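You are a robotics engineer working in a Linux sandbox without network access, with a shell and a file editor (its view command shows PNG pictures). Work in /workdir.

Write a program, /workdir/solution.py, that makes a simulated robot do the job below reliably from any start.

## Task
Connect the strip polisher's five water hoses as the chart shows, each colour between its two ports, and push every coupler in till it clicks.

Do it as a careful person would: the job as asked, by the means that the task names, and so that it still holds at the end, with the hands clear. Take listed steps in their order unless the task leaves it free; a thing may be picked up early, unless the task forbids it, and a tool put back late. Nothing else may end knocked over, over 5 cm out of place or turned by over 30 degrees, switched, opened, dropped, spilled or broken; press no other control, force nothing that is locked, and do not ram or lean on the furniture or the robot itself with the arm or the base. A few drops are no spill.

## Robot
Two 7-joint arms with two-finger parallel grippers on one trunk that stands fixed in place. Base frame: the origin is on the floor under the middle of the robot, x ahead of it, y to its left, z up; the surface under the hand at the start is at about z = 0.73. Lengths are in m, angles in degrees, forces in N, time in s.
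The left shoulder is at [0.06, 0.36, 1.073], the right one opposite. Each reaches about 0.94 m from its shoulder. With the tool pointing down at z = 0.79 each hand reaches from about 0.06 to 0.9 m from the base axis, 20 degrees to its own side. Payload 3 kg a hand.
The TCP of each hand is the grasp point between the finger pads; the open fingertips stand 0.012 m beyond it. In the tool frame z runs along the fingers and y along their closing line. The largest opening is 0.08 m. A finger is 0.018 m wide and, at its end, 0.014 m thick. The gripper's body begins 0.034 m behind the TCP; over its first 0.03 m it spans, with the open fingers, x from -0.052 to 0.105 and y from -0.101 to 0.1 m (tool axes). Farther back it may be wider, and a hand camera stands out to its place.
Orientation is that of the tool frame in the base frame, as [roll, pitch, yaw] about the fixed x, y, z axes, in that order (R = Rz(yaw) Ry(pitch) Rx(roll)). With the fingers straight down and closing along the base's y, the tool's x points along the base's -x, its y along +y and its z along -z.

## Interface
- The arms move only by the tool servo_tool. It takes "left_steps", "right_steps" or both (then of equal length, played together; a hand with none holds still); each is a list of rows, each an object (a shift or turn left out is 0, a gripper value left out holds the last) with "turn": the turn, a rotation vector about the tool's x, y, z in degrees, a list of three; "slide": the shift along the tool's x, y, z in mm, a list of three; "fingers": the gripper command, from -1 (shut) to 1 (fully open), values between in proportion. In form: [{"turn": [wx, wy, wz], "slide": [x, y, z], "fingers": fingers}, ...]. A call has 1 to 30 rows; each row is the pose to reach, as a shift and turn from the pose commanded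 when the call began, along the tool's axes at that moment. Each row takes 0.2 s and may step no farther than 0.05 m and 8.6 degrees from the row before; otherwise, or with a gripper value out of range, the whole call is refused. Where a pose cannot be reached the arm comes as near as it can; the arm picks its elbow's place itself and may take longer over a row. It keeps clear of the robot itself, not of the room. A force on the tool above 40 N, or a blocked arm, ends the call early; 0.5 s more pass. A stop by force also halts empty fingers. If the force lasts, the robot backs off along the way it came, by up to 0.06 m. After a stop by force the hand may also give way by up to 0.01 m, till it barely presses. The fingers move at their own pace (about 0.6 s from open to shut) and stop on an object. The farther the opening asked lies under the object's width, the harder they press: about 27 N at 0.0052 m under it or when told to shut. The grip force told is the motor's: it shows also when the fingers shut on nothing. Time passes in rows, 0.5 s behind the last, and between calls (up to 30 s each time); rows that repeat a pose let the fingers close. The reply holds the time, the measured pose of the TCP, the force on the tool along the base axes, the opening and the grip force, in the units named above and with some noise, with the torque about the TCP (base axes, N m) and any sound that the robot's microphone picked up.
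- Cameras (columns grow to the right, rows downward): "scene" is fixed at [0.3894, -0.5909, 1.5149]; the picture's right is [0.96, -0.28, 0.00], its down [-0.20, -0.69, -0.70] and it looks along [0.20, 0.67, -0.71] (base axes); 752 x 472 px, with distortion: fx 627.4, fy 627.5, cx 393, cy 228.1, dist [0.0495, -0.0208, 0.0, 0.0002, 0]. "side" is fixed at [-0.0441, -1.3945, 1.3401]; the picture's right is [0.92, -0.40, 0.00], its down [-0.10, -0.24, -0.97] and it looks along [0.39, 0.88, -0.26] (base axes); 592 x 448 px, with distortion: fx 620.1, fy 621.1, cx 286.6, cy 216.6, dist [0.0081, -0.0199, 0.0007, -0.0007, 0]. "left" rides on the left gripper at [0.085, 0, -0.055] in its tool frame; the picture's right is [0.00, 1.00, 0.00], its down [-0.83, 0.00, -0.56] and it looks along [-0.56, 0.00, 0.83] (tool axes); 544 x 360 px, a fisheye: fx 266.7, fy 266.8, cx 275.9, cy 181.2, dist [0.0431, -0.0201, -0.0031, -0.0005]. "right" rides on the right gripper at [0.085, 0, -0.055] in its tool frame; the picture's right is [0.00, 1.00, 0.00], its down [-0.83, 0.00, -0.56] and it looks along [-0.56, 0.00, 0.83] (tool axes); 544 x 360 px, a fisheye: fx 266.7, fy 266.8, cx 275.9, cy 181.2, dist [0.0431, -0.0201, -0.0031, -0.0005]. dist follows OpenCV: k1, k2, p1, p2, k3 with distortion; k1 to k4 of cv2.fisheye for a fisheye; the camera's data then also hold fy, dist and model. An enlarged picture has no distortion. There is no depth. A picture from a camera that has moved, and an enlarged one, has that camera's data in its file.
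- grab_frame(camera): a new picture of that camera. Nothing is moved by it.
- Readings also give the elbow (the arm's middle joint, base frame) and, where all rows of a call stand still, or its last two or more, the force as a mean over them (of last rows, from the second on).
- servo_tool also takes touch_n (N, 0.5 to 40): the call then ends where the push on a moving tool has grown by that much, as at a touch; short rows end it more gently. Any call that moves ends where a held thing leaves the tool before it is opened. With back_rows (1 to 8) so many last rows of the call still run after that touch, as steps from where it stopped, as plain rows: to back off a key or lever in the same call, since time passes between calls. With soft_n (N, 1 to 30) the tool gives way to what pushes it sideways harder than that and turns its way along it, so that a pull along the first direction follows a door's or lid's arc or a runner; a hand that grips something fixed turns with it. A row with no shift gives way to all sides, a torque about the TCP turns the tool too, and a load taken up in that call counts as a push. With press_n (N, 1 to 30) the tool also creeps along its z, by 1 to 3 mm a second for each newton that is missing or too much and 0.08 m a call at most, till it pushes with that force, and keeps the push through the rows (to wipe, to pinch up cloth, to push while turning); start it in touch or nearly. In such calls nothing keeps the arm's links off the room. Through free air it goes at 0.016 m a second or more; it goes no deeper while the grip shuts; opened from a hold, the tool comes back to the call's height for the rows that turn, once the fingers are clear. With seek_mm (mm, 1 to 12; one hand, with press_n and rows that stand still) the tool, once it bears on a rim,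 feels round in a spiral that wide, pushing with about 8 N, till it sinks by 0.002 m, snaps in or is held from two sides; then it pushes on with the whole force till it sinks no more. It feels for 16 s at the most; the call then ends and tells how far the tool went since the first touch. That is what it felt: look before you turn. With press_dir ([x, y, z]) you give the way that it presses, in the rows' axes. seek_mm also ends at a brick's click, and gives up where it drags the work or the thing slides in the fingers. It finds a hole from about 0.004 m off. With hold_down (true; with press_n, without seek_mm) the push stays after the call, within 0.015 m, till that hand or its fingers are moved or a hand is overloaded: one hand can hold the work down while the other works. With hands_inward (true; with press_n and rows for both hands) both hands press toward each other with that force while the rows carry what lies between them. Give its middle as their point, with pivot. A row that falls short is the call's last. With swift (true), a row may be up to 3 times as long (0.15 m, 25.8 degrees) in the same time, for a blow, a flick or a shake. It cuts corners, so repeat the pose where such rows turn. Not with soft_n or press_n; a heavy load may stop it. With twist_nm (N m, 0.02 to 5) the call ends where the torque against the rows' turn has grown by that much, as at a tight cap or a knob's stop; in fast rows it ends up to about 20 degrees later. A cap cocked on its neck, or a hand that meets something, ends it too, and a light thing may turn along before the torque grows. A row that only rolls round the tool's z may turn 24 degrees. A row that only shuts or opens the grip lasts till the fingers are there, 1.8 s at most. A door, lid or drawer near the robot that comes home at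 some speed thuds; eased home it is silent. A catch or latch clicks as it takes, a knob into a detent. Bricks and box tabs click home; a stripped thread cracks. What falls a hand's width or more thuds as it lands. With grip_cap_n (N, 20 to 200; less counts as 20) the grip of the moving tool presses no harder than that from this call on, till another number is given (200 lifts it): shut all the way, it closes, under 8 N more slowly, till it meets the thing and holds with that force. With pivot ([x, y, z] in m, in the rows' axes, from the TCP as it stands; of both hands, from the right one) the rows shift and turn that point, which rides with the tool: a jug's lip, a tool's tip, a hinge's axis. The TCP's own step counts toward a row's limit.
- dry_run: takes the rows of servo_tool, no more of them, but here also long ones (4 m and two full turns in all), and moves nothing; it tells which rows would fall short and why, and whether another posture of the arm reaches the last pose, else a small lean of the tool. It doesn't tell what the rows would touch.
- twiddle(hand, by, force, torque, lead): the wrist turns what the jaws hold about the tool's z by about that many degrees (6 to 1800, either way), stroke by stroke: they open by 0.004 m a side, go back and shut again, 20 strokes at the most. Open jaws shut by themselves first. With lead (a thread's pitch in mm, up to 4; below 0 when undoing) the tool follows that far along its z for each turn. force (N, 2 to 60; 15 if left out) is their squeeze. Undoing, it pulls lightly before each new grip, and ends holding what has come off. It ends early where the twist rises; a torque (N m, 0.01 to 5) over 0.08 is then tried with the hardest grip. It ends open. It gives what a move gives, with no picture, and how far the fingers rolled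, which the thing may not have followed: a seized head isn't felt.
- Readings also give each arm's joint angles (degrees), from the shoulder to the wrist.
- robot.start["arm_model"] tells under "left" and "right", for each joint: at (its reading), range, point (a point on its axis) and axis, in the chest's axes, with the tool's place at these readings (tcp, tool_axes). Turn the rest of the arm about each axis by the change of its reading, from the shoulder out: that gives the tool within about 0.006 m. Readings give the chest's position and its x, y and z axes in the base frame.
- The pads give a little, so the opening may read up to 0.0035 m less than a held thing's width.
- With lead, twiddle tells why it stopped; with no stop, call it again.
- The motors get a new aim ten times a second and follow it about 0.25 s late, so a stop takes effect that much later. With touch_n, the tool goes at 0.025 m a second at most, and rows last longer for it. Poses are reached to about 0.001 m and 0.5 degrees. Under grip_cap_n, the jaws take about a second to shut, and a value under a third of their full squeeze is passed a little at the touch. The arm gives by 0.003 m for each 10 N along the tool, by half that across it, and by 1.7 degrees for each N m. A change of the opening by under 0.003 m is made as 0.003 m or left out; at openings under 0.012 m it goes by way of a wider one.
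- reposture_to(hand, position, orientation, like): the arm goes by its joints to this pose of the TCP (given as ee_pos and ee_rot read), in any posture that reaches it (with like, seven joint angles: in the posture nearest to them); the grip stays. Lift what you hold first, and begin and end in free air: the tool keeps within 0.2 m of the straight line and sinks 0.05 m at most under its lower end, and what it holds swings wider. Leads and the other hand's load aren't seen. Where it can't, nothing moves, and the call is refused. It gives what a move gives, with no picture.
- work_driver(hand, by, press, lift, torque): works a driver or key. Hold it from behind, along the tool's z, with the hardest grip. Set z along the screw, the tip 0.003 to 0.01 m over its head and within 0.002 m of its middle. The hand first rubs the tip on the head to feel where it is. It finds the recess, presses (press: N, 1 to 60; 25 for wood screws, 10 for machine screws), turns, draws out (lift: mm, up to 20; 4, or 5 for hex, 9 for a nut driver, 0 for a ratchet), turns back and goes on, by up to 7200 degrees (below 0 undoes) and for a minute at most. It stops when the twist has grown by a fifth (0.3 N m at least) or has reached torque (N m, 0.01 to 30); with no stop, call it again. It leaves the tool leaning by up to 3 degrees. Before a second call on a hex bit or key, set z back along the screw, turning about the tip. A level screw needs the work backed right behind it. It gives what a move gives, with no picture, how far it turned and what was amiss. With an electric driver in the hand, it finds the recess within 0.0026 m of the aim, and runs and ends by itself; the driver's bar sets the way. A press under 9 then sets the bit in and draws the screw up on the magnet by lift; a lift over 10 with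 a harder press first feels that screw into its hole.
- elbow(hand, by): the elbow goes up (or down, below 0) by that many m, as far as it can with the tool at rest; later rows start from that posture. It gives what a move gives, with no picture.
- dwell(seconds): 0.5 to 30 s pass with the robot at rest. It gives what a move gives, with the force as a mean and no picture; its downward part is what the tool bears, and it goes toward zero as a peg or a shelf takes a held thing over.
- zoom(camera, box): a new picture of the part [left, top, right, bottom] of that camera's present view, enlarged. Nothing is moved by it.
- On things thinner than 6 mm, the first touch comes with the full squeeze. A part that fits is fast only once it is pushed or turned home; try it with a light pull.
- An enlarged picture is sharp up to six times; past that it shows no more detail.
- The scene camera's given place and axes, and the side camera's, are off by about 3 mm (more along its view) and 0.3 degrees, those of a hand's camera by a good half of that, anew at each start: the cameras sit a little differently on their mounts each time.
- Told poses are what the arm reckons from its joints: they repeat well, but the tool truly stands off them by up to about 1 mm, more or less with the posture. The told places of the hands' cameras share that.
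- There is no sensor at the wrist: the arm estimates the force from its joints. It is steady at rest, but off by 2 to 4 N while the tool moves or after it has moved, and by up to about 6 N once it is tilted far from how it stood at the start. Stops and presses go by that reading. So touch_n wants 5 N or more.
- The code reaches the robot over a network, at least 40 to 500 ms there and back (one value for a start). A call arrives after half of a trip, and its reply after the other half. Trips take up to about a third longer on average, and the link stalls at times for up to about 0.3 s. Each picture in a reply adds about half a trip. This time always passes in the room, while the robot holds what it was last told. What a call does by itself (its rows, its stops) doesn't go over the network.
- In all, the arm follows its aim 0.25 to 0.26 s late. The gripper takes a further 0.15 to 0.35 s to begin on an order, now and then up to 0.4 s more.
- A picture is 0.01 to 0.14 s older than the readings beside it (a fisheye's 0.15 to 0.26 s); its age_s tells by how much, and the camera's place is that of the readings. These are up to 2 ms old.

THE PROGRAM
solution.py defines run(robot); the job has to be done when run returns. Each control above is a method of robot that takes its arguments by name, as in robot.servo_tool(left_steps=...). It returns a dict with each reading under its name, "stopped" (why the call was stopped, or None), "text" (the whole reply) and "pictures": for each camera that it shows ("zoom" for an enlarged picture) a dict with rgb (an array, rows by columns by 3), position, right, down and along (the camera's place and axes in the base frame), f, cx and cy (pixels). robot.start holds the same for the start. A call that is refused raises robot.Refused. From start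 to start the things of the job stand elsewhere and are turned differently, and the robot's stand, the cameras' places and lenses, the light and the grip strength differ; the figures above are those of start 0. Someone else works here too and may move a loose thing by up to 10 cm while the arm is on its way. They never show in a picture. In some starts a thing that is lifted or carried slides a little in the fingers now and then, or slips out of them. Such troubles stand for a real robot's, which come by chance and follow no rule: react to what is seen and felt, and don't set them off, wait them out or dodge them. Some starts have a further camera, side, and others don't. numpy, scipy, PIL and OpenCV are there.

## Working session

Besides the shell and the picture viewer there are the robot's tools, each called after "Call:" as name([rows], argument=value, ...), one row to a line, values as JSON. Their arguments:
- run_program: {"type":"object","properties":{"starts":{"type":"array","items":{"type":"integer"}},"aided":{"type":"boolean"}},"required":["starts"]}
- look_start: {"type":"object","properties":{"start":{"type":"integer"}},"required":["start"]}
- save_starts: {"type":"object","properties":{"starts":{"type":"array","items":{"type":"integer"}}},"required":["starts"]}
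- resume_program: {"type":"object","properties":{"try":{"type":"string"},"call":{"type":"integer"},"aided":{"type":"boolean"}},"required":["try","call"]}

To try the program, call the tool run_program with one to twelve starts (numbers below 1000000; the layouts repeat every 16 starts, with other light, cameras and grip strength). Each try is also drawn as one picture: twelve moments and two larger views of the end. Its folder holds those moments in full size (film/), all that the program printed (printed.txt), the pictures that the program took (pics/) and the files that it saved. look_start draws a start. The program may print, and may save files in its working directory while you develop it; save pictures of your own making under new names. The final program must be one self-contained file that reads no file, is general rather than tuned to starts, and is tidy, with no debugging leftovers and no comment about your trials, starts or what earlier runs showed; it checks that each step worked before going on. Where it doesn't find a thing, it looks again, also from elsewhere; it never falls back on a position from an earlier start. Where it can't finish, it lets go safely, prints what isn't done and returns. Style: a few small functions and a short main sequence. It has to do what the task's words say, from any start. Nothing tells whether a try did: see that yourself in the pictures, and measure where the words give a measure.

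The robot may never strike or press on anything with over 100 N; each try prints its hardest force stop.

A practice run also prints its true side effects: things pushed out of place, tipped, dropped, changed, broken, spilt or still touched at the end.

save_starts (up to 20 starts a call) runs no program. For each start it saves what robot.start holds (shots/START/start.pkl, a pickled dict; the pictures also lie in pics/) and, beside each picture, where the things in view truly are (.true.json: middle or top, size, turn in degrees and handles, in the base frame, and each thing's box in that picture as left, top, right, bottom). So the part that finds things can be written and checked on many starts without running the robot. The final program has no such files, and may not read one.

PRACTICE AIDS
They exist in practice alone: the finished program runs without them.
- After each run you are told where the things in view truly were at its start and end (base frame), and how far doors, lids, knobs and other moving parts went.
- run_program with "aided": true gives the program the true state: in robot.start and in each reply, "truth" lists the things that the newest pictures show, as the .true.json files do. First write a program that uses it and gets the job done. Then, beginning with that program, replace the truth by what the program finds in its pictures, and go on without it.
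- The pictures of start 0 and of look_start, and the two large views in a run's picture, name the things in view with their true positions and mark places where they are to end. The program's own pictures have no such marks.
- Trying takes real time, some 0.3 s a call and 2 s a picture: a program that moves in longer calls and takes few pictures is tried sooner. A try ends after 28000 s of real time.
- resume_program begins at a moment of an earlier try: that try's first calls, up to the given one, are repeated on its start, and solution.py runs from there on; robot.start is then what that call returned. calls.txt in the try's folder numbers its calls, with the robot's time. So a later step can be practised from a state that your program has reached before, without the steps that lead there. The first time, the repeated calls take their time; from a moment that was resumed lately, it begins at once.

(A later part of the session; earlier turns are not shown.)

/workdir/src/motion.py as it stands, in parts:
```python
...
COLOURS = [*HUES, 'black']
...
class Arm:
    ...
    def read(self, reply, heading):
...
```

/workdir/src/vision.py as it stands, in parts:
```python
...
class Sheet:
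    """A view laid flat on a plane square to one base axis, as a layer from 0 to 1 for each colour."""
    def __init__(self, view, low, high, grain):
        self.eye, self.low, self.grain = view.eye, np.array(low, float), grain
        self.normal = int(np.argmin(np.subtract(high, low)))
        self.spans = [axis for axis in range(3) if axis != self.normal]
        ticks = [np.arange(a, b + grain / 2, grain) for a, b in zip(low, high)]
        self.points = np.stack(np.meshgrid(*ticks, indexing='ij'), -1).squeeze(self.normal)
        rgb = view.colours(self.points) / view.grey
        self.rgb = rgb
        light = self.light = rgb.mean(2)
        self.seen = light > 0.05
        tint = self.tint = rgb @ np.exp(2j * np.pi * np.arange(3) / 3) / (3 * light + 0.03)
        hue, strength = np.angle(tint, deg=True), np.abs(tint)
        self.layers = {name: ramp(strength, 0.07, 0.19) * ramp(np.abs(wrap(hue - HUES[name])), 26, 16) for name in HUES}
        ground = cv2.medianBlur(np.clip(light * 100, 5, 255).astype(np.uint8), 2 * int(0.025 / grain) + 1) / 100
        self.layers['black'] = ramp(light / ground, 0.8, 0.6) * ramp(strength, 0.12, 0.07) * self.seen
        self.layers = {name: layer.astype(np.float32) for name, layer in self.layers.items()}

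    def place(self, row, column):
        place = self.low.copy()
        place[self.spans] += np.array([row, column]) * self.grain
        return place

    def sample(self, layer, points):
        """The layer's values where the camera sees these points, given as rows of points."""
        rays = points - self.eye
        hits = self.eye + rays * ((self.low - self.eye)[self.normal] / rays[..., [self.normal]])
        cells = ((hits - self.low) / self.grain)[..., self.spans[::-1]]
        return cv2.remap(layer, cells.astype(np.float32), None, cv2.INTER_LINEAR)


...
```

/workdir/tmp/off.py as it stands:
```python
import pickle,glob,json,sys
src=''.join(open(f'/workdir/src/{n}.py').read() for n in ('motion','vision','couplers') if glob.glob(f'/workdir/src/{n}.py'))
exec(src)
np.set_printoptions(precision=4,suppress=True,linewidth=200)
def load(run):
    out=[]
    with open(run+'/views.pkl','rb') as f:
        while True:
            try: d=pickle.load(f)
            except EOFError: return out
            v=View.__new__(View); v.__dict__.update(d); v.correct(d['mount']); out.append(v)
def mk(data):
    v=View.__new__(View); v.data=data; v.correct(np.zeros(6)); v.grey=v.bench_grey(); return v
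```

```bash
cd /workdir; cat > src/couplers.py <<'E'


def patch(along, across):
    return np.array([(a, side * b) for a in along for b in across for side in (1, -1)]) / 1000


# A coupler's outline in mm from the middle of its sleeve: (points, brass or own colour, weight).
OUTLINE = [(patch(np.linspace(-12.5, 12.5, 7), (3, 6.5)), False, 1.0),
           (patch(np.linspace(-12, 12, 5), (9.5,)), False, -0.5),
           (patch((-15.5, 15.5), (6.5,)), False, -0.2),
           (patch((-25, -29, -33), (0,)), False, 0.1),
           (patch((32, 36, 40), (0,)), False, -0.15),
           (patch((16, 19, 22, 25), (2,)), True, 0.25),
           (patch((-16, -18, -20), (3,)), True, 0.2),
           (np.r_[patch((18, 23), (5.5,)), patch((29,), (1,))], True, -0.15)]
SPOTS = np.concatenate([points for points, _, _ in OUTLINE])
OWN, BRASS = (np.concatenate([np.full(len(points), weight / len(points) * (brass == kind))
                              for points, brass, weight in OUTLINE]) for kind in (False, True))


def axis_of(pose):
    """A coupler's pose is the middle of its sleeve, its heading and its pitch."""
    heading, pitch = np.radians(pose[..., 3]), np.radians(pose[..., 4])
    return np.stack([np.cos(heading) * np.cos(pitch), np.sin(heading) * np.cos(pitch), np.sin(pitch)], -1)


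def likeness(sheet, colour, poses):
    axis = axis_of(poses)
    side = np.cross(axis, poses[:, :3] - sheet.eye)
    side /= np.linalg.norm(side, axis=1, keepdims=True)
    points = poses[:, None, :3] + SPOTS[:, :1] * axis[:, None] + SPOTS[:, 1:] * side[:, None]
    return sheet.sample(sheet.layers[colour], points) @ OWN + sheet.sample(sheet.layers['yellow'], points) @ BRASS


def fit_coupler(sheets, colour, pose, spread):
    """The pose near the given one that best fits the coupler's outline in all sheets, and how well."""
    chance, spread = np.random.default_rng(0), np.array(spread, float)
    for _ in range(14):
        poses = pose + chance.normal(size=(300, 5)) * spread
        scores = np.mean([likeness(sheet, colour, poses) for sheet in sheets], axis=0)
        best = poses[np.argsort(-scores)[:15]]
        pose, spread = best.mean(0), np.minimum(0.5 * spread + 0.7 * best.std(0), spread)
    return pose, scores.max()


def find_couplers(sheet, colour):
    """Poses of couplers that lie on the bench, each with its likeness."""
    blurred = cv2.GaussianBlur(sheet.layers[colour], (0, 0), 0.006 / sheet.grain)
    peaks = (blurred > 0.5) & (blurred == cv2.dilate(blurred, np.ones((15, 15))))
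    found = []
    for cell in np.argwhere(peaks):
        poses = np.array([[*sheet.place(*cell), heading, 0] for heading in range(0, 360, 6)])
        start = poses[np.argmax(likeness(sheet, colour, poses))]
        found.append(max((fit_coupler([sheet], colour, start + [0, 0, 0, flip, 0], [0.004, 0.004, 0, 8, 0])
                          for flip in (0, 180)), key=lambda fit: fit[1]))
    return found
E
python - <<'E'
s=open('/workdir/src/vision.py').read()
s=s.replace("{name: layer.astype(np.float32) for name, layer in self.layers.items()}","{name: cv2.GaussianBlur(layer.astype(np.float32), (0, 0), 0.0007 / grain)\n                       for name, layer in self.layers.items()}")
open('/workdir/src/vision.py','w').write(s)
E
cat > tmp/t7.py <<'E'
exec(open('/workdir/tmp/off.py').read())
import time
def truth(s):
    th={}
    for f in glob.glob(f'/workdir/shots/{s}/pics/*.true.json'):
        for t in json.load(open(f))['things']:
            if 'coupler' in t['name']: th[tuple(t['centre'])]=t['name'].split()[0]
    return th
ims=[]
for s,face in ((0,.678),(5,.678),(7,.778),(8,.678),(12,.728),(15,.778)):
    V=load(f'/workdir/runs/008_start{s}'); T=truth(s); row=[]
    for v in V:
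        if v.tag!='survey': continue
        t=time.time()
        sh=Sheet(v,[face-.31,v.eye[1]-.27,.738],[face-.005,v.eye[1]+.27,.738],.001)
        im=np.clip(sh.rgb*128,0,255).astype(np.uint8)[:,:,::-1].copy()
        out=[]
        for col in COLOURS:
            for p,sc in find_couplers(sh,col):
                c=p[:3]+.0025*axis_of(p); e=min((np.linalg.norm(c-k) for k,n in T.items() if n==col))
                out.append(f'{col[:3]} {sc:.2f}'+(f'/{e*1000:.0f}' if e<.015 else ' X'))
                a=((p[:2]-sh.low[:2])/.001)[::-1]; b=a+axis_of(p)[1::-1]*40
                cv2.line(im,tuple(a.astype(int)),tuple(b.astype(int)),(255,255,255) if e<.015 else (255,0,255),1)
        im[...,0][sh.layers['black']>.5]=255
        row.append(im[::-1,::-1]); print(s,v.side,round(time.time()-t,1),' | '.join(out))
    ims.append(np.hstack(row))
cv2.imwrite('/workdir/tmp/b.png',np.vstack(ims[:4]))
E
python tmp/t7.py
```

```text
0 left 1.3 red 1.29/5 | yel 0.39 X | yel 0.43 X | yel 1.33/4 | yel 0.87 X | gre 1.23/5 | blu 1.28/4 | blu 0.88/5 | bla 1.19/2
0 right 1.9 red 0.65 X | red 0.63 X | red 0.63 X | red 1.18/2 | yel 1.26/1 | yel 0.88 X | yel 0.89 X | yel 0.91 X | yel 0.84 X | yel 0.91 X | gre 1.25/2 | blu 1.19/2 | bla 0.72 X | bla 1.06/1 | bla 0.66 X | bla 0.54 X | bla 0.53 X
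5 left 2.1 red 1.24/3 | yel 1.25/3 | yel 0.77 X | gre 1.32/5 | blu 0.47 X | blu 0.54 X | blu 0.50 X | blu 1.20/4 | bla 0.43 X | bla 0.60 X | bla 0.67 X | bla 0.95/2 | bla 0.52 X | bla 0.56 X
5 right 1.9 red 0.55 X | red 1.29/1 | yel 0.85 X | yel 0.85 X | yel 1.27/1 | gre 1.30/2 | blu 0.54 X | blu 1.27/1 | bla 0.65 X | bla 0.52 X | bla 0.68 X | bla 1.09/2
7 left 3.2 red 1.22/1 | yel 0.79 X | yel 0.88 X | yel 0.83 X | yel 0.77 X | yel 1.20/3 | yel 0.82 X | yel 0.82 X | yel 0.82 X | gre 1.19/2 | gre 1.05/6 | blu 0.49 X | blu 1.06/4 | blu 0.50 X | blu 0.50 X | blu 0.50 X | blu 0.56 X | blu 1.08/1 | bla 0.54 X | bla 0.53 X | bla 0.63 X | bla 1.03/1 | bla 0.62 X
7 right 1.8 red 1.27/4 | yel 0.83 X | yel 0.77 X | yel 1.32/4 | yel 0.91 X | gre 1.11/4 | blu 1.06/3 | bla 0.50 X | bla 0.59 X | bla 0.59 X | bla 0.59 X | bla 0.54 X | bla 1.13/4
8 left 1.8 red 1.31/4 | yel 0.42 X | yel 0.43 X | yel 1.35/4 | yel 0.81 X | gre 1.28/4 | blu 1.21/4 | bla 0.59 X | bla 0.62 X | bla 0.89/3
8 right 1.9 red 1.21/1 | yel 0.82 X | yel 0.83 X | yel 0.83 X | yel 0.83 X | yel 1.31/1 | gre 1.30/1 | blu 1.32/1 | bla 0.67 X | bla 0.76 X | bla 0.97/2
12 left 1.7 red 0.53 X | red 0.66 X | red 1.09/2 | yel 0.43 X | yel 0.49 X | yel 1.29/3 | yel 0.82 X | gre 1.25/2 | blu 1.24/3 | bla 1.21/3 | bla 0.61 X | bla 0.53 X
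12 right 1.9 red 1.16/2 | red 0.54 X | red 0.55 X | yel 0.88 X | yel 1.27/1 | yel 0.84 X | yel 0.86 X | gre 1.30/0 | blu 1.27/1 | bla 0.67 X | bla 0.67 X | bla 0.66 X | bla 0.54 X | bla 1.02/2
15 left 2.3 red 1.27/3 | yel 0.59 X | yel 0.60 X | yel 1.26/3 | yel 0.82 X | yel 0.87 X | yel 0.89 X | yel 0.84 X | gre 0.55 X | gre 1.21/3 | blu 1.27/3 | blu 0.62/4 | bla 0.59 X | bla 0.68 X | bla 0.73 X | bla 1.19/2
15 right 2.9 red 0.53 X | red 0.54 X | red 1.31/1 | yel 0.95 X | yel 0.82 X | yel 0.86 X | yel 0.82 X | yel 0.86 X | yel 0.72 X | yel 0.85 X | yel 1.23/1 | gre 1.23/3 | gre 1.11/3 | blu 1.22/2 | bla 0.61 X | bla 0.56 X | bla 0.68 X | bla 0.74 X | bla 1.11/1 | bla 0.82 X
```

View /workdir/tmp/b.png

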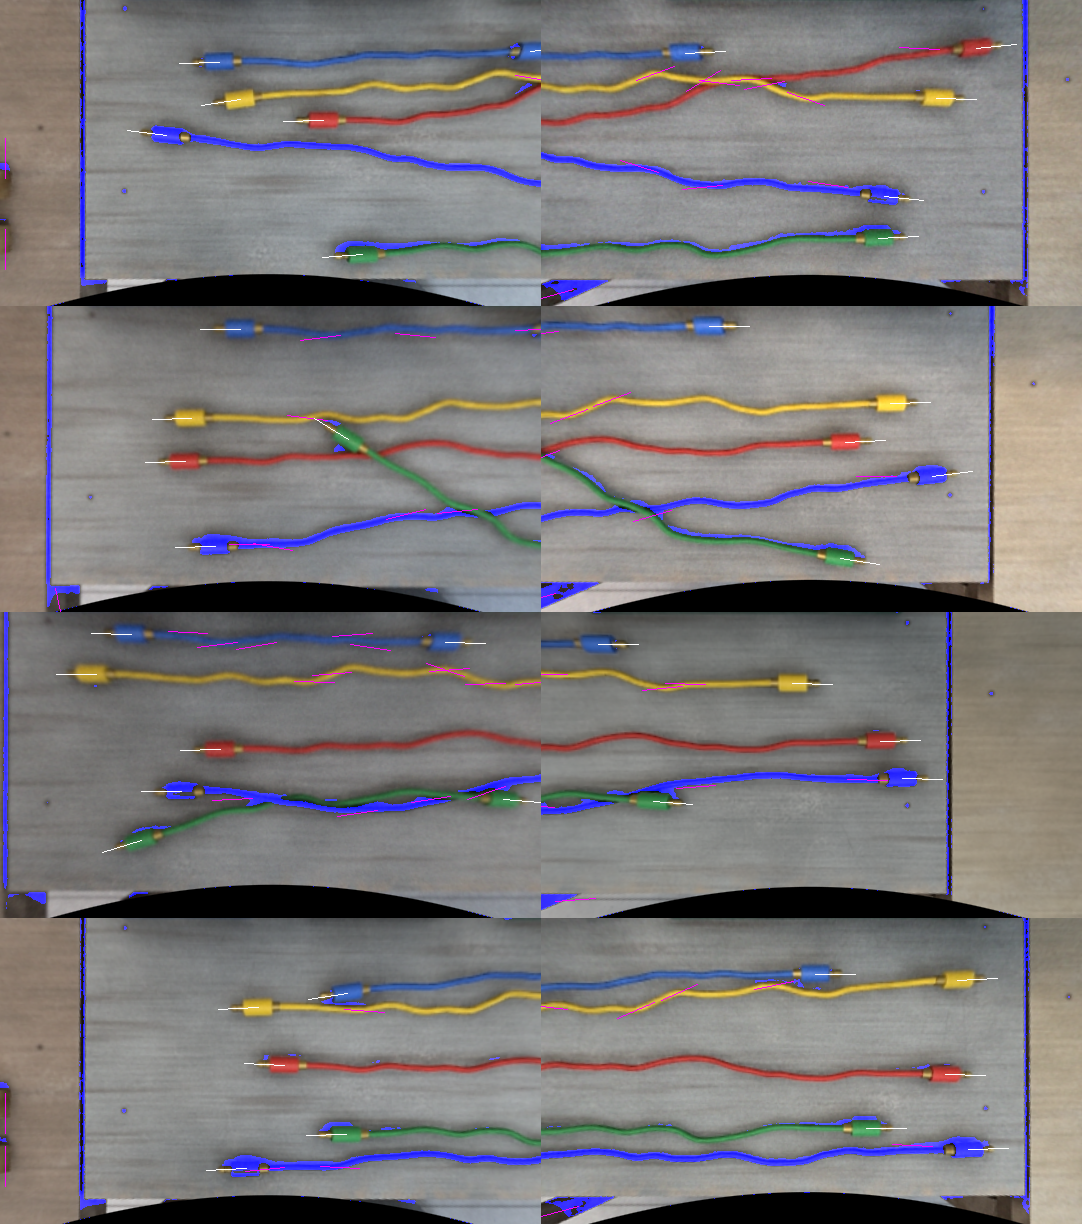

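```bash
cd /workdir; ls; ls src tmp runs; cat src/motion.py
```

```text
pics
runs
shots
solution.py
src
start0
tmp
runs:
002_start0
003_start0
004_start0
005_start0
006_start6
007_start0
007_start13
007_start7
007_start9
008_start0
008_start12
008_start15
008_start5
008_start7
008_start8
009_start14
009_start5
009_start7
009_start8

src:
couplers.py
dbg.py
exp1.py
exp2.py
exp3.py
motion.py
vision.py

tmp:
a.png
b.png
base.py
base2.py
h0.png
h1.png
h2.png
h3.png
h4.png
kin.py
m_left0.png
m_left1.png
m_right0.png
m_right1.png
m_scene0.png
m_scene1.png
m_side0.png
m_side1.png
mont.py
off.py
sheet.py
t1.py
t2.py
t3.py
t4.py
t5.py
t6.py
t7.py
import cv2
import numpy as np
from scipy.optimize import least_squares
from scipy.spatial.transform import Rotation

UP = np.array([0.0, 0.0, 1.0])
BENCH = 0.73
HUES = {'red': 0, 'yellow': 45, 'green': 133, 'blue': 222}
COLOURS = [*HUES, 'black']


def level(heading):
    return np.array([np.cos(np.radians(heading)), np.sin(np.radians(heading)), 0.0])


def wrap(angle):
    return (angle + 180) % 360 - 180


def tool_turn(heading, tilt):
    """The camera side faces the heading and the fingers lean that way by the tilt."""
    return Rotation.from_euler('ZY', [heading + 180, 180 + tilt], degrees=True)


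class Arm:
    """One arm, moved by place, heading and tilt. Heading 180 is the untwisted wrist."""

    def __init__(self, robot, side):
        self.robot, self.side = robot, side
        self.out = 1 if side == 'left' else -1
        self.mount, self.grey = np.zeros(6), None
        self.read(robot.start, 180)

    def read(self, reply, heading):
        self.reply = reply
        self.place = np.array(reply[self.side + '_ee_pos'])
        self.turn = Rotation.from_euler('xyz', reply[self.side + '_ee_rot'], degrees=True)
        self.force = np.array(reply[self.side + '_force'])
        self.opening = reply[self.side + '_opening']
        self.joints = np.array(reply[self.side + '_joint angles'])
        _, across, along = self.turn.as_matrix().T
        self.heading = heading + wrap(np.degrees(np.arctan2(across[0], -across[1])) - heading)
        self.tilt = np.degrees(np.arctan2(along @ level(self.heading), -along[2]))

    def move(self, place=None, heading=None, tilt=None, opening=None, step=0.04, hold=0, **options):
        """Goes there in a straight line; tells whether it got there without a stop."""
        goal = np.r_[self.place if place is None else place,
                     self.heading if heading is None else heading,
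                     self.tilt if tilt is None else tilt]
        while True:
            start = np.r_[self.place, self.heading, self.tilt]
            way = goal - start
            lean = (tool_turn(*start[3:]).inv() * self.turn).as_rotvec(degrees=True)
            count = int(max(np.linalg.norm(way[:3]) / step, (np.hypot(*way[3:]) + np.linalg.norm(lean)) / 8)) + 1
            shares = list(np.arange(1, count + 1) / count)
            shares = shares[:20] if count > 22 else shares + [1.0] * hold
            rows = []
            for share in shares:
                turn = tool_turn(*(start + share * way)[3:]) * Rotation.from_rotvec((1 - share) * lean, degrees=True)
                rows.append({'slide': (self.turn.inv().apply(share * way[:3]) * 1000).tolist(),
                             'turn': (self.turn.inv() * turn).as_rotvec(degrees=True).tolist()})
                if opening is not None:
                    rows[-1]['fingers'] = opening / 0.04 - 1
            reply = self.robot.servo_tool(**{self.side + '_steps': rows}, **options)
            self.read(reply, start[3] + shares[-1] * way[3] * (0.5 if reply['stopped'] else 1))
            LOG(self, goal, reply)
            if reply['stopped'] or 'out of reach' in reply['text']:
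                return False
            if shares[-1] == 1:
                return True

    def shift(self, x=0.0, y=0.0, z=0.0, **options):
        return self.move(self.place + [x, y, z], **options)

    def straighten(self, place, tilt):
        """Goes through free air to an untwisted posture with the elbow up."""
        orientation = tool_turn(180, tilt).as_euler('xyz', degrees=True).tolist()
        reply = self.robot.reposture_to(hand=self.side, position=list(place), orientation=orientation,
                                        like=[0, 15, 0, 120, 0, 70, 0])
        self.read(reply, 180)
        LOG(self, np.r_[place, 180, tilt], reply)
```

```bash
cd /workdir; cat src/vision.py
```

```text
def ramp(value, low, high):
    return np.clip((value - low) / (high - low), 0, 1)


class View:
    """A picture from a hand's camera, with the mount error of that camera taken out."""

    def __init__(self, arm, box=None):
        if box is None:
            self.data = arm.robot.grab_frame(camera=arm.side)['pictures'][arm.side]
        else:
            self.data = arm.robot.zoom(camera=arm.side, box=box)['pictures']['zoom']
        self.side = arm.side
        self.correct(arm.mount)
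        if arm.grey is None:
            arm.grey = self.bench_grey()
        self.grey = arm.grey
        KEEP(self, arm)

    def correct(self, mount):
        axes = np.array([self.data[name] for name in ('right', 'down', 'along')])
        self.eye = np.array(self.data['position']) + mount[:3] @ axes
        self.axes = Rotation.from_rotvec(mount[3:]).as_matrix() @ axes

    def pixels(self, points):
        data, local = self.data, (points - self.eye) @ self.axes.T
        if data.get('model') == 'fisheye':
            radius = np.hypot(local[..., 0], local[..., 1]) + 1e-9
            angle = np.arctan2(radius, local[..., 2])
            scale = angle * np.polyval([*data['dist'][::-1], 1], angle ** 2) / radius
        else:
            scale = 1 / np.maximum(local[..., 2], 1e-3)
        return local[..., :2] * scale[..., None] * [data['f'], data.get('fy', data['f'])] + [data['cx'], data['cy']]

    def colours(self, points):
        pixels = self.pixels(points).astype(np.float32)
        return cv2.remap(self.data['rgb'].astype(np.float32), pixels, None, cv2.INTER_LINEAR)

    def bench_grey(self):
        x, y = np.meshgrid(np.linspace(0.5, 0.65, 40), np.linspace(-0.1, 0.4, 80))
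        seen = self.colours(np.dstack([x, y, x * 0 + BENCH])).reshape(-1, 3)
        return np.median(seen[seen.sum(1) > 0], axis=0)


class Sheet:
    """A view laid flat on a plane square to one base axis, as a layer from 0 to 1 for each colour."""

    def __init__(self, view, low, high, grain):
        self.eye, self.low, self.grain = view.eye, np.array(low, float), grain
        self.normal = int(np.argmin(np.subtract(high, low)))
        self.spans = [axis for axis in range(3) if axis != self.normal]
        ticks = [np.arange(a, b + grain / 2, grain) for a, b in zip(low, high)]
        self.points = np.stack(np.meshgrid(*ticks, indexing='ij'), -1).squeeze(self.normal)
        rgb = view.colours(self.points) / view.grey
        self.rgb = rgb
        light = self.light = rgb.mean(2)
        self.seen = light > 0.05
        tint = self.tint = rgb @ np.exp(2j * np.pi * np.arange(3) / 3) / (3 * light + 0.03)
        hue, strength = np.angle(tint, deg=True), np.abs(tint)
        self.layers = {name: ramp(strength, 0.07, 0.19) * ramp(np.abs(wrap(hue - HUES[name])), 26, 16) for name in HUES}
        ground = cv2.medianBlur(np.clip(light * 100, 5, 255).astype(np.uint8), 2 * int(0.025 / grain) + 1) / 100
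        self.layers['black'] = ramp(light / ground, 0.8, 0.6) * ramp(strength, 0.12, 0.07) * self.seen
        self.layers = {name: cv2.GaussianBlur(layer.astype(np.float32), (0, 0), 0.0007 / grain)
                       for name, layer in self.layers.items()}

    def place(self, row, column):
        place = self.low.copy()
        place[self.spans] += np.array([row, column]) * self.grain
        return place

    def sample(self, layer, points):
        """The layer's values where the camera sees these points, given as rows of points."""
        rays = points - self.eye
        hits = self.eye + rays * ((self.low - self.eye)[self.normal] / rays[..., [self.normal]])
        cells = ((hits - self.low) / self.grain)[..., self.spans[::-1]]
        return cv2.remap(layer, cells.astype(np.float32), None, cv2.INTER_LINEAR)


def find_rings(view, face):
    """Where the brass rings of the ports appear on the plane x = face."""
    sheet = Sheet(view, [face, -0.5, BENCH - 0.04], [face, 0.8, BENCH + 0.15], 0.0005)
    brass = cv2.GaussianBlur((sheet.tint * np.exp(-0.5j)).real, (0, 0), 1.5) > 0.06
    rings = []
    for outline in cv2.findContours(brass.astype(np.uint8), cv2.RETR_EXTERNAL, cv2.CHAIN_APPROX_NONE)[0]:
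        radius, moments = cv2.minEnclosingCircle(outline)[1], cv2.moments(outline)
        if 0.006 < radius * sheet.grain < 0.02 and moments['m00'] > 0.85 * np.pi * radius ** 2:
            row, column = moments['m01'] / moments['m00'], moments['m10'] / moments['m00']
            middle = round(row), round(column)
            if sheet.light[middle] < 0.8 * sheet.light[middle[0], middle[1] + round(0.7 * radius)]:
                rings.append(sheet.place(row, column))
    return rings


def at_port_height(view, ring):
    return view.eye + (ring - view.eye) * (BENCH + 0.05 - view.eye[2]) / (ring[2] - view.eye[2])


def adjust_ports(sightings, sides):
    """Fits the ports' places and both cameras' mount errors to (view, ring) pairs; ports from left to right."""
    rough = np.array([at_port_height(view, ring) for view, ring in sightings])
    order = [i for i in np.argsort(-rough[:, 1]) if abs(rough[i, 0] - np.median(rough[:, 0])) < 0.03]
    groups = [g for g in np.split(order, np.flatnonzero(np.diff(rough[order, 1]) < -0.02) + 1) if len(g) > 1]
    seen = [(k, sightings[i][0], sightings[i][0].pixels(sightings[i][1])) for k, g in enumerate(groups) for i in g]

    def misfit(values):
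        mounts, ports = dict(zip(sides, values[:12].reshape(2, 6))), values[12:].reshape(-1, 3)
        for view in {view for _, view, _ in seen}:
            view.correct(mounts[view.side])
        errors = [(view.pixels(ports[k]) - pixel) / view.data['f'] / 0.0015 for k, view, pixel in seen]
        off_row = (ports - np.median(ports, axis=0))[:, ::2]
        return np.r_[np.ravel(errors), np.tanh(off_row / 0.003).ravel() * 8, values[:12] / np.tile(np.repeat([0.0015, 0.002], 3), 2)]

    guess = np.r_[np.zeros(12), np.ravel([rough[g].mean(0) for g in groups])]
    fit = least_squares(misfit, guess, x_scale=0.001, loss='soft_l1')
    global FIT; FIT = fit
    return fit.x[12:].reshape(-1, 3), fit.x[:12].reshape(2, 6)


def read_chart(view, face):
    """The colours of the chart's lines where they leave the port marks, from left to right."""
    sheet = Sheet(view, [face + 0.2, -0.3, BENCH + 0.17], [face + 0.2, 0.6, BENCH + 0.45], 0.001)
    names = np.array(COLOURS + [''])
    labels = np.argmax([sheet.layers[name] for name in COLOURS] + [sheet.light * 0 + 0.5], axis=0)
    readings = []
    for row in labels[::-1].T:
        runs = [run for run in np.split(row, np.flatnonzero(np.diff(row)) + 1) if 3 <= len(run) <= 14]
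        colours = [str(names[run[0]]) for run in runs if names[run[0]]]
        if sorted(colours) == sorted(COLOURS * 2):
            readings.append(tuple(colours))
    global READ; READ = readings
    best = max(readings, key=readings.count, default=None)
    return best if readings.count(best) >= 5 else None
```

```bash
cd /workdir; cat src/couplers.py src/dbg.py src/exp3.py; cat tmp/off.py
```

```text
def patch(along, across):
    return np.array([(a, side * b) for a in along for b in across for side in (1, -1)]) / 1000


# A coupler's outline in mm from the middle of its sleeve: (points, brass or own colour, weight).
OUTLINE = [(patch(np.linspace(-12.5, 12.5, 7), (3, 6.5)), False, 1.0),
           (patch(np.linspace(-12, 12, 5), (9.5,)), False, -0.5),
           (patch((-15.5, 15.5), (6.5,)), False, -0.2),
           (patch((-25, -29, -33), (0,)), False, 0.1),
           (patch((32, 36, 40), (0,)), False, -0.15),
           (patch((16, 19, 22, 25), (2,)), True, 0.25),
           (patch((-16, -18, -20), (3,)), True, 0.2),
           (np.r_[patch((18, 23), (5.5,)), patch((29,), (1,))], True, -0.15)]
SPOTS = np.concatenate([points for points, _, _ in OUTLINE])
OWN, BRASS = (np.concatenate([np.full(len(points), weight / len(points) * (brass == kind))
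                              for points, brass, weight in OUTLINE]) for kind in (False, True))


def axis_of(pose):
    """A coupler's pose is the middle of its sleeve, its heading and its pitch."""
    heading, pitch = np.radians(pose[..., 3]), np.radians(pose[..., 4])
    return np.stack([np.cos(heading) * np.cos(pitch), np.sin(heading) * np.cos(pitch), np.sin(pitch)], -1)


def likeness(sheet, colour, poses):
    axis = axis_of(poses)
    side = np.cross(axis, poses[:, :3] - sheet.eye)
    side /= np.linalg.norm(side, axis=1, keepdims=True)
    points = poses[:, None, :3] + SPOTS[:, :1] * axis[:, None] + SPOTS[:, 1:] * side[:, None]
    return sheet.sample(sheet.layers[colour], points) @ OWN + sheet.sample(sheet.layers['yellow'], points) @ BRASS


def fit_coupler(sheets, colour, pose, spread):
    """The pose near the given one that best fits the coupler's outline in all sheets, and how well."""
    chance, spread = np.random.default_rng(0), np.array(spread, float)
    for _ in range(14):
        poses = pose + chance.normal(size=(300, 5)) * spread
        scores = np.mean([likeness(sheet, colour, poses) for sheet in sheets], axis=0)
        best = poses[np.argsort(-scores)[:15]]
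        pose, spread = best.mean(0), np.minimum(0.5 * spread + 0.7 * best.std(0), spread)
    return pose, scores.max()


def find_couplers(sheet, colour):
    """Poses of couplers that lie on the bench, each with its likeness."""
    blurred = cv2.GaussianBlur(sheet.layers[colour], (0, 0), 0.006 / sheet.grain)
    peaks = (blurred > 0.5) & (blurred == cv2.dilate(blurred, np.ones((15, 15))))
    found = []
    for cell in np.argwhere(peaks):
        poses = np.array([[*sheet.place(*cell), heading, 0] for heading in range(0, 360, 6)])
        start = poses[np.argmax(likeness(sheet, colour, poses))]
        found.append(max((fit_coupler([sheet], colour, start + [0, 0, 0, flip, 0], [0.004, 0.004, 0, 8, 0])
                          for flip in (0, 180)), key=lambda fit: fit[1]))
    return found
import pickle
np.set_printoptions(precision=4,suppress=True,linewidth=220)
SHOTS=[]
def say(*a):
    with open('log.txt','a') as f: print(*a,file=f)
def LOG(a,goal,r):
    extra=[l[:300] for l in r['text'].split('\n') if not l.startswith(('left_','right_','chest','t:','stopped')) and 'joints allow' not in l]
    say('  ',a.side[0],'t',r['t'],'goal',goal[:3],goal[3:].round(0),'err',((a.place-goal[:3])*1000).round(1),round(a.heading-goal[3],1),round(a.tilt-goal[4],1),'F',a.force,'w',a.opening,'q',a.joints.round().astype(int),(r['stopped'] or '')[:50],*extra)
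def shot(robot,cam,box=None,tag=''):
    r=robot.zoom(camera=cam,box=box) if box else robot.grab_frame(camera=cam)
    SHOTS.append((tag,cam,r)); pickle.dump(SHOTS,open('log.pkl','wb')); return r
def true_couplers(r,col):
    T=r['truth']; T=T['things'] if isinstance(T,dict) else T
    hose=[t for t in T if t['name']==col+' hose']
    out=[]
    for t in T:
        if t['name']==col+' coupler':
            c=np.array(t['centre']); e=min((np.array(k) for k in hose[0]['corners']),key=lambda k:abs(np.linalg.norm(k-c)-.0225)) if hose else c
            out.append((c,np.degrees(np.arctan2(*(c-e)[1::-1])),t))
    return sorted(out,key=lambda a:-a[0][1])

VIEWS=[]; TAG=['']
def KEEP(view,arm):
    VIEWS.append(dict(tag=TAG[0],data=view.data,side=view.side,mount=arm.mount.copy(),grey=view.grey,place=arm.place,turn=arm.turn.as_quat(),t=arm.reply['t']))
    with open('views.pkl','ab') as f: pickle.dump(VIEWS[-1],f)
def run(robot):
    L,R=Arm(robot,'left'),Arm(robot,'right')
    R.move([.45,-.35,1.05],180,0)
    L.move([.52,.15,1.02],180,-15,hold=2)
    TAG[0]='first'; View(L); first=[View(L,[50,60,290,300]),View(L,[260,60,500,300])]
    P=np.array([at_port_height(v,r) for v in first for r in find_rings(v,.73)])
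    face=np.median(P[:,0]); mid=(P[:,1].min()+P[:,1].max())/2
    V=list(first)
    for A,B in ((L,R),(R,L)):
        o=A.out; TAG[0]='ports'
        A.move([face-.15,mid+o*.08,.92],180+o*25,-20,hold=3); V.append(View(A,[120,20,430,300]))
        A.move([face-.15,mid+o*.26,.92],180-o*25,-20,hold=3); V.append(View(A,[120,20,430,300]))
        A.move([face-.09,mid+o*.18,.95],180,10,hold=3); V.append(View(A,[120,20,430,300]))
        A.straighten([.45,.1+o*.4,1.05],0)
    ports,m=adjust_ports([(v,r) for v in V for r in find_rings(v,face)],['left','right'])
    face=round(face/.05-.6)*.05+.03
    for A,col,i,k,off in ((L,'black',0,0,(0,.005)),(L,'red',0,3,(.005,-.003)),(R,'red',-1,8,(0,-.007))):
        o=A.out
        A.move([face-.12,mid+o*.19,.97],180,12,hold=1)
        c,h,_=true_couplers(robot.grab_frame(camera=A.side),col)[i]; h=h%360
        g=c-0.008*level(h); g[2]=.7465
        A.move(g+[0,0,.1],h,35,opening=.024,hold=2); TAG[0]='hover'; View(A,[185,95,365,275]); say('TRUE',c,h)
        A.move(g+[0,0,.015]); A.move(g-[0,0,.004],touch_n=5); A.shift(z=.001); A.move(opening=0,hold=3); A.shift(z=.06)
        if A.opening>.012:
            port=np.array([face,ports[k,1]+off[0],.782+off[1]]); H=0 if o>0 else 360
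            A.move(port+[-.075,0,.02],H,35); A.move(port+[-.05,0,.008],H,35,hold=2); TAG[0]='held'; View(A,[190,150,360,320])
            A.move(port+[-.02,0,.008],H,35,touch_n=6)
            A.move(hold=0,press_n=25,seek_mm=8,press_dir=A.turn.inv().apply([1,0,0]).tolist())
            say(A.reply['text'][:600].replace('\n',' | '))
            print(col,off,'end',(A.place-port+[0,off[0],off[1]]).round(4),'snap' in A.reply['text'],A.force)
            A.move(hold=2); A.shift(x=-.008,touch_n=10); print('  pull',A.reply['stopped'] is not None,A.force,(A.place-port)[0].round(4))
            A.shift(x=.001); A.move(opening=.026,hold=2); A.shift(x=-.03,z=.05)
        A.move([face-.17,A.place[1],.93],180-o*90,35)
        A.straighten([.45,.1+o*.4,1.05],0)
import pickle,glob,json,sys
src=''.join(open(f'/workdir/src/{n}.py').read() for n in ('motion','vision','couplers') if glob.glob(f'/workdir/src/{n}.py'))
exec(src)
np.set_printoptions(precision=4,suppress=True,linewidth=200)
def load(run):
    out=[]
    with open(run+'/views.pkl','rb') as f:
        while True:
            try: d=pickle.load(f)
            except EOFError: return out
            v=View.__new__(View); v.__dict__.update(d); v.correct(d['mount']); out.append(v)
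def mk(data):
    v=View.__new__(View); v.data=data; v.correct(np.zeros(6)); v.grey=v.bench_grey(); return v
```

View /workdir/start0/pics/000_scene.png

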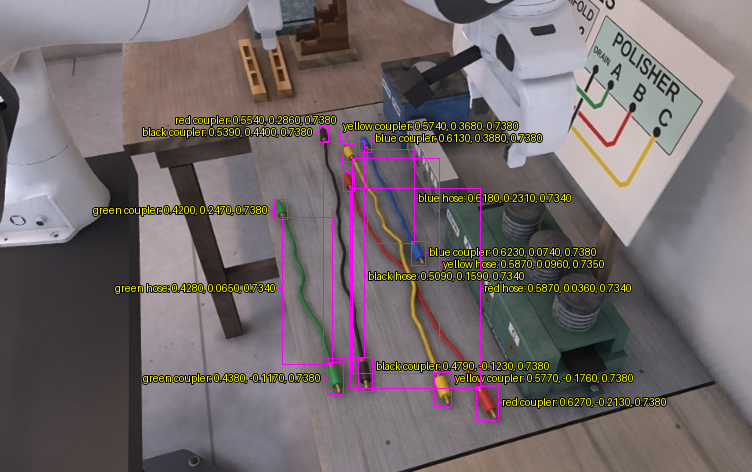

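```bash
cd /workdir; cat tmp/t3.py; cat tmp/t7.py; cat tmp/kin.py; ls shots; ls tmp/*.png; cat tmp/sheet.py
```

```text
import sys; sys.path.insert(0,'tmp')
from base import *
import json,glob
ims=[]
for s in range(16):
    th={}
    for f in glob.glob(f'shots/{s}/pics/*.true.json'):
        for t in json.load(open(f))['things']:
            if 'coupler' in t['name']: th[(t['name'],tuple(t['centre']))]=t
    print(s,' | '.join(f"{k[0][:3]} {t['centre'][0]:.3f} {t['centre'][1]:.3f} {t['centre'][2]:.3f} {t['yaw']:.0f} {t['tilt']}" for k,t in sorted(th.items(),key=lambda a:(a[0][0],-a[0][1][1]))))
    d=pickle.load(open(f'shots/{s}/start.pkl','rb')); pic=d['pictures']['left']
    X,Y=np.meshgrid(np.arange(.80,.33,-.0015),np.arange(.6,-.35,-.0015),indexing='ij')
    uv=project(pic,np.stack([X,Y,X*0+.732],-1)).astype(np.float32)
    im=cv2.remap(pic['rgb'][:,:,::-1],uv[...,0],uv[...,1],cv2.INTER_CUBIC)
    for x in (.7,.6,.5,.4): r=int((.8-x)/.0015); im[r,::4]=(0,255,255)
    for y in (.4,.2,0,-.2): c=int((.6-y)/.0015); im[::4,c]=(0,255,255)
    cv2.putText(im,str(s),(10,30),0,1,(0,0,255),2); ims.append(im)
ims+= [ims[0]*0]*2
cv2.imwrite('tmp/a.png',np.vstack([np.hstack(ims[i*3:i*3+3]) for i in range(6)]))
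exec(open('/workdir/tmp/off.py').read())
import time
def truth(s):
    th={}
    for f in glob.glob(f'/workdir/shots/{s}/pics/*.true.json'):
        for t in json.load(open(f))['things']:
            if 'coupler' in t['name']: th[tuple(t['centre'])]=t['name'].split()[0]
    return th
ims=[]
for s,face in ((0,.678),(5,.678),(7,.778),(8,.678),(12,.728),(15,.778)):
    V=load(f'/workdir/runs/008_start{s}'); T=truth(s); row=[]
    for v in V:
        if v.tag!='survey': continue
        t=time.time()
        sh=Sheet(v,[face-.31,v.eye[1]-.27,.738],[face-.005,v.eye[1]+.27,.738],.001)
        im=np.clip(sh.rgb*128,0,255).astype(np.uint8)[:,:,::-1].copy()
        out=[]
        for col in COLOURS:
            for p,sc in find_couplers(sh,col):
                c=p[:3]+.0025*axis_of(p); e=min((np.linalg.norm(c-k) for k,n in T.items() if n==col))
                out.append(f'{col[:3]} {sc:.2f}'+(f'/{e*1000:.0f}' if e<.015 else ' X'))
                a=((p[:2]-sh.low[:2])/.001)[::-1]; b=a+axis_of(p)[1::-1]*40
                cv2.line(im,tuple(a.astype(int)),tuple(b.astype(int)),(255,255,255) if e<.015 else (255,0,255),1)
        im[...,0][sh.layers['black']>.5]=255
        row.append(im[::-1,::-1]); print(s,v.side,round(time.time()-t,1),' | '.join(out))
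    ims.append(np.hstack(row))
cv2.imwrite('/workdir/tmp/b.png',np.vstack(ims[:4]))
import numpy as np,pickle
from scipy.spatial.transform import Rotation as Rot
from scipy.optimize import least_squares
np.set_printoptions(precision=1,suppress=True,linewidth=200)
d=pickle.load(open('/workdir/shots/0/start.pkl','rb'))
def fk(side,q):
    m=d['arm_model'][side]; p=np.array(m['tcp']); R=Rot.from_matrix(np.array(m['tool_axes']).T)
    for i in range(6,-1,-1):
        r=Rot.from_rotvec(np.array(m['axis'][i])*(q[i]-m['at'][i]),degrees=True); o=np.array(m['point'][i])
        p=o+r.apply(p-o); R=r*R
    return p+[0,0,1.073],R
def hrot(h,t,roll=180): return Rot.from_euler('ZYZ',[h,180-t,roll],degrees=True)
def ik(side,p,R,q0,w=1e-3):
    rng=np.array(d['arm_model'][side]['range'])
    def res(q):
        a,b=fk(side,q); return np.r_[(a-p)*100,(b.inv()*R).as_rotvec()*20,(q-q0)*w]
    s=least_squares(res,np.clip(q0,rng[:,0]+1,rng[:,1]-1),bounds=rng.T)
    return s.x,np.linalg.norm(s.fun[:6])
if __name__=='__main__':
    print(fk('left',[26.3, 40.9, -17.9, 104.5, -133.7, -4.0, -29.4])[0]*1000)
    for side,sg in (('left',1),('right',-1)):
      for x,y,z in ((.55,.4,.75),(.42,.25,.75),(.66,.45,.79),(.76,.54,.79),(.66,.16,.79),(.76,.38,.79)) if sg>0 else ((.55,-.15,.75),(.42,-.05,.75),(.66,-.2,.79),(.76,.16,.78),(.66,.0,.78)):
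        for br in (1,-1):
            q=np.array([0,20,0,120,0,70,0.]); out=[]
            for h in range(180,-31,-15):
                q,e=ik(side,np.array([x,y,z]),hrot(br*h,35),q)
                if h in (180,90,45,0,-30): out.append(f'{br*h}:{q.round().astype(int)}{"" if e<.05 else "!!%.2f"%e}')
            print(side,x,y,' '.join(out))
0
1
10
11
12
13
14
15
2
3
4
5
6
7
8
9
tmp/a.png
tmp/b.png
tmp/h0.png
tmp/h1.png
tmp/h2.png
tmp/h3.png
tmp/h4.png
tmp/m_left0.png
tmp/m_left1.png
tmp/m_right0.png
tmp/m_right1.png
tmp/m_scene0.png
tmp/m_scene1.png
tmp/m_side0.png
tmp/m_side1.png
import sys,cv2,numpy as np
out=sys.argv[1]; cols=int(sys.argv[2]); fs=sys.argv[3:]
ims=[cv2.imread(f) for f in fs]
H=max(i.shape[0] for i in ims); W=max(i.shape[1] for i in ims)
T=[]
for f,i in zip(fs,ims):
    t=np.zeros((H,W,3),np.uint8); t[:i.shape[0],:i.shape[1]]=i
    cv2.putText(t,f.split('/')[-1][:-4],(5,18),0,0.55,(0,255,255),1); T.append(t)
while len(T)%cols: T.append(T[0]*0)
m=np.vstack([np.hstack(T[i:i+cols]) for i in range(0,len(T),cols)])
if m.shape[1]>2000: m=cv2.resize(m,None,fx=2000/m.shape[1],fy=2000/m.shape[1],interpolation=cv2.INTER_AREA)
cv2.imwrite(out,m)
```

```bash
cd /workdir; python tmp/t3.py > tmp/layouts.txt; python - <<'E'
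import cv2
im=cv2.imread('tmp/a.png'); print(im.shape)
h=im.shape[0]//6; w=im.shape[1]//3
T=[im[i*h:(i+1)*h,j*w:(j+1)*w] for i in range(6) for j in range(3)][:16]
import numpy as np
for k in range(2):
    cv2.imwrite(f'tmp/h{k}.png',np.vstack([np.hstack(T[k*8+i*2:k*8+i*2+2]) for i in range(4)]))
E
python - <<'E'
import json,glob,numpy as np,pickle
for s in range(16):
    th={}; 
    for f in glob.glob(f'/workdir/shots/{s}/pics/*.true.json'):
        for t in json.load(open(f))['things']: th[(t['name'],tuple(t['centre']))]=t
    if s==0: print([ (k[0],k[1]) for k in th if 'coupler' not in k[0]]); print([t for k,t in th.items() if k[0]=='red hose']); print([t for k,t in th.items() if k[0]=='red coupler'][0])
E
```

```text
(1884, 1902, 3)
[('blue hose', (0.618, 0.231, 0.734)), ('yellow hose', (0.587, 0.096, 0.735)), ('red hose', (0.587, 0.036, 0.734)), ('black hose', (0.509, 0.159, 0.734)), ('green hose', (0.428, 0.065, 0.734))]
[{'name': 'red hose', 'centre': [0.587, 0.036, 0.734], 'corners': [[0.554, 0.263, 0.738], [0.625, -0.191, 0.738], [0.625, -0.191, 0.738], [0.554, 0.263, 0.738]], 'top_z': 0.738, 'box': [65, 139, 268, 181]}]
{'name': 'red coupler', 'centre': [0.554, 0.286, 0.738], 'size': [0.016, 0.016, 0.049], 'yaw': 0.0, 'tilt': 90, 'foot_top_z': [0.73, 0.746], 'box': [268, 138, 299, 148]}
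```

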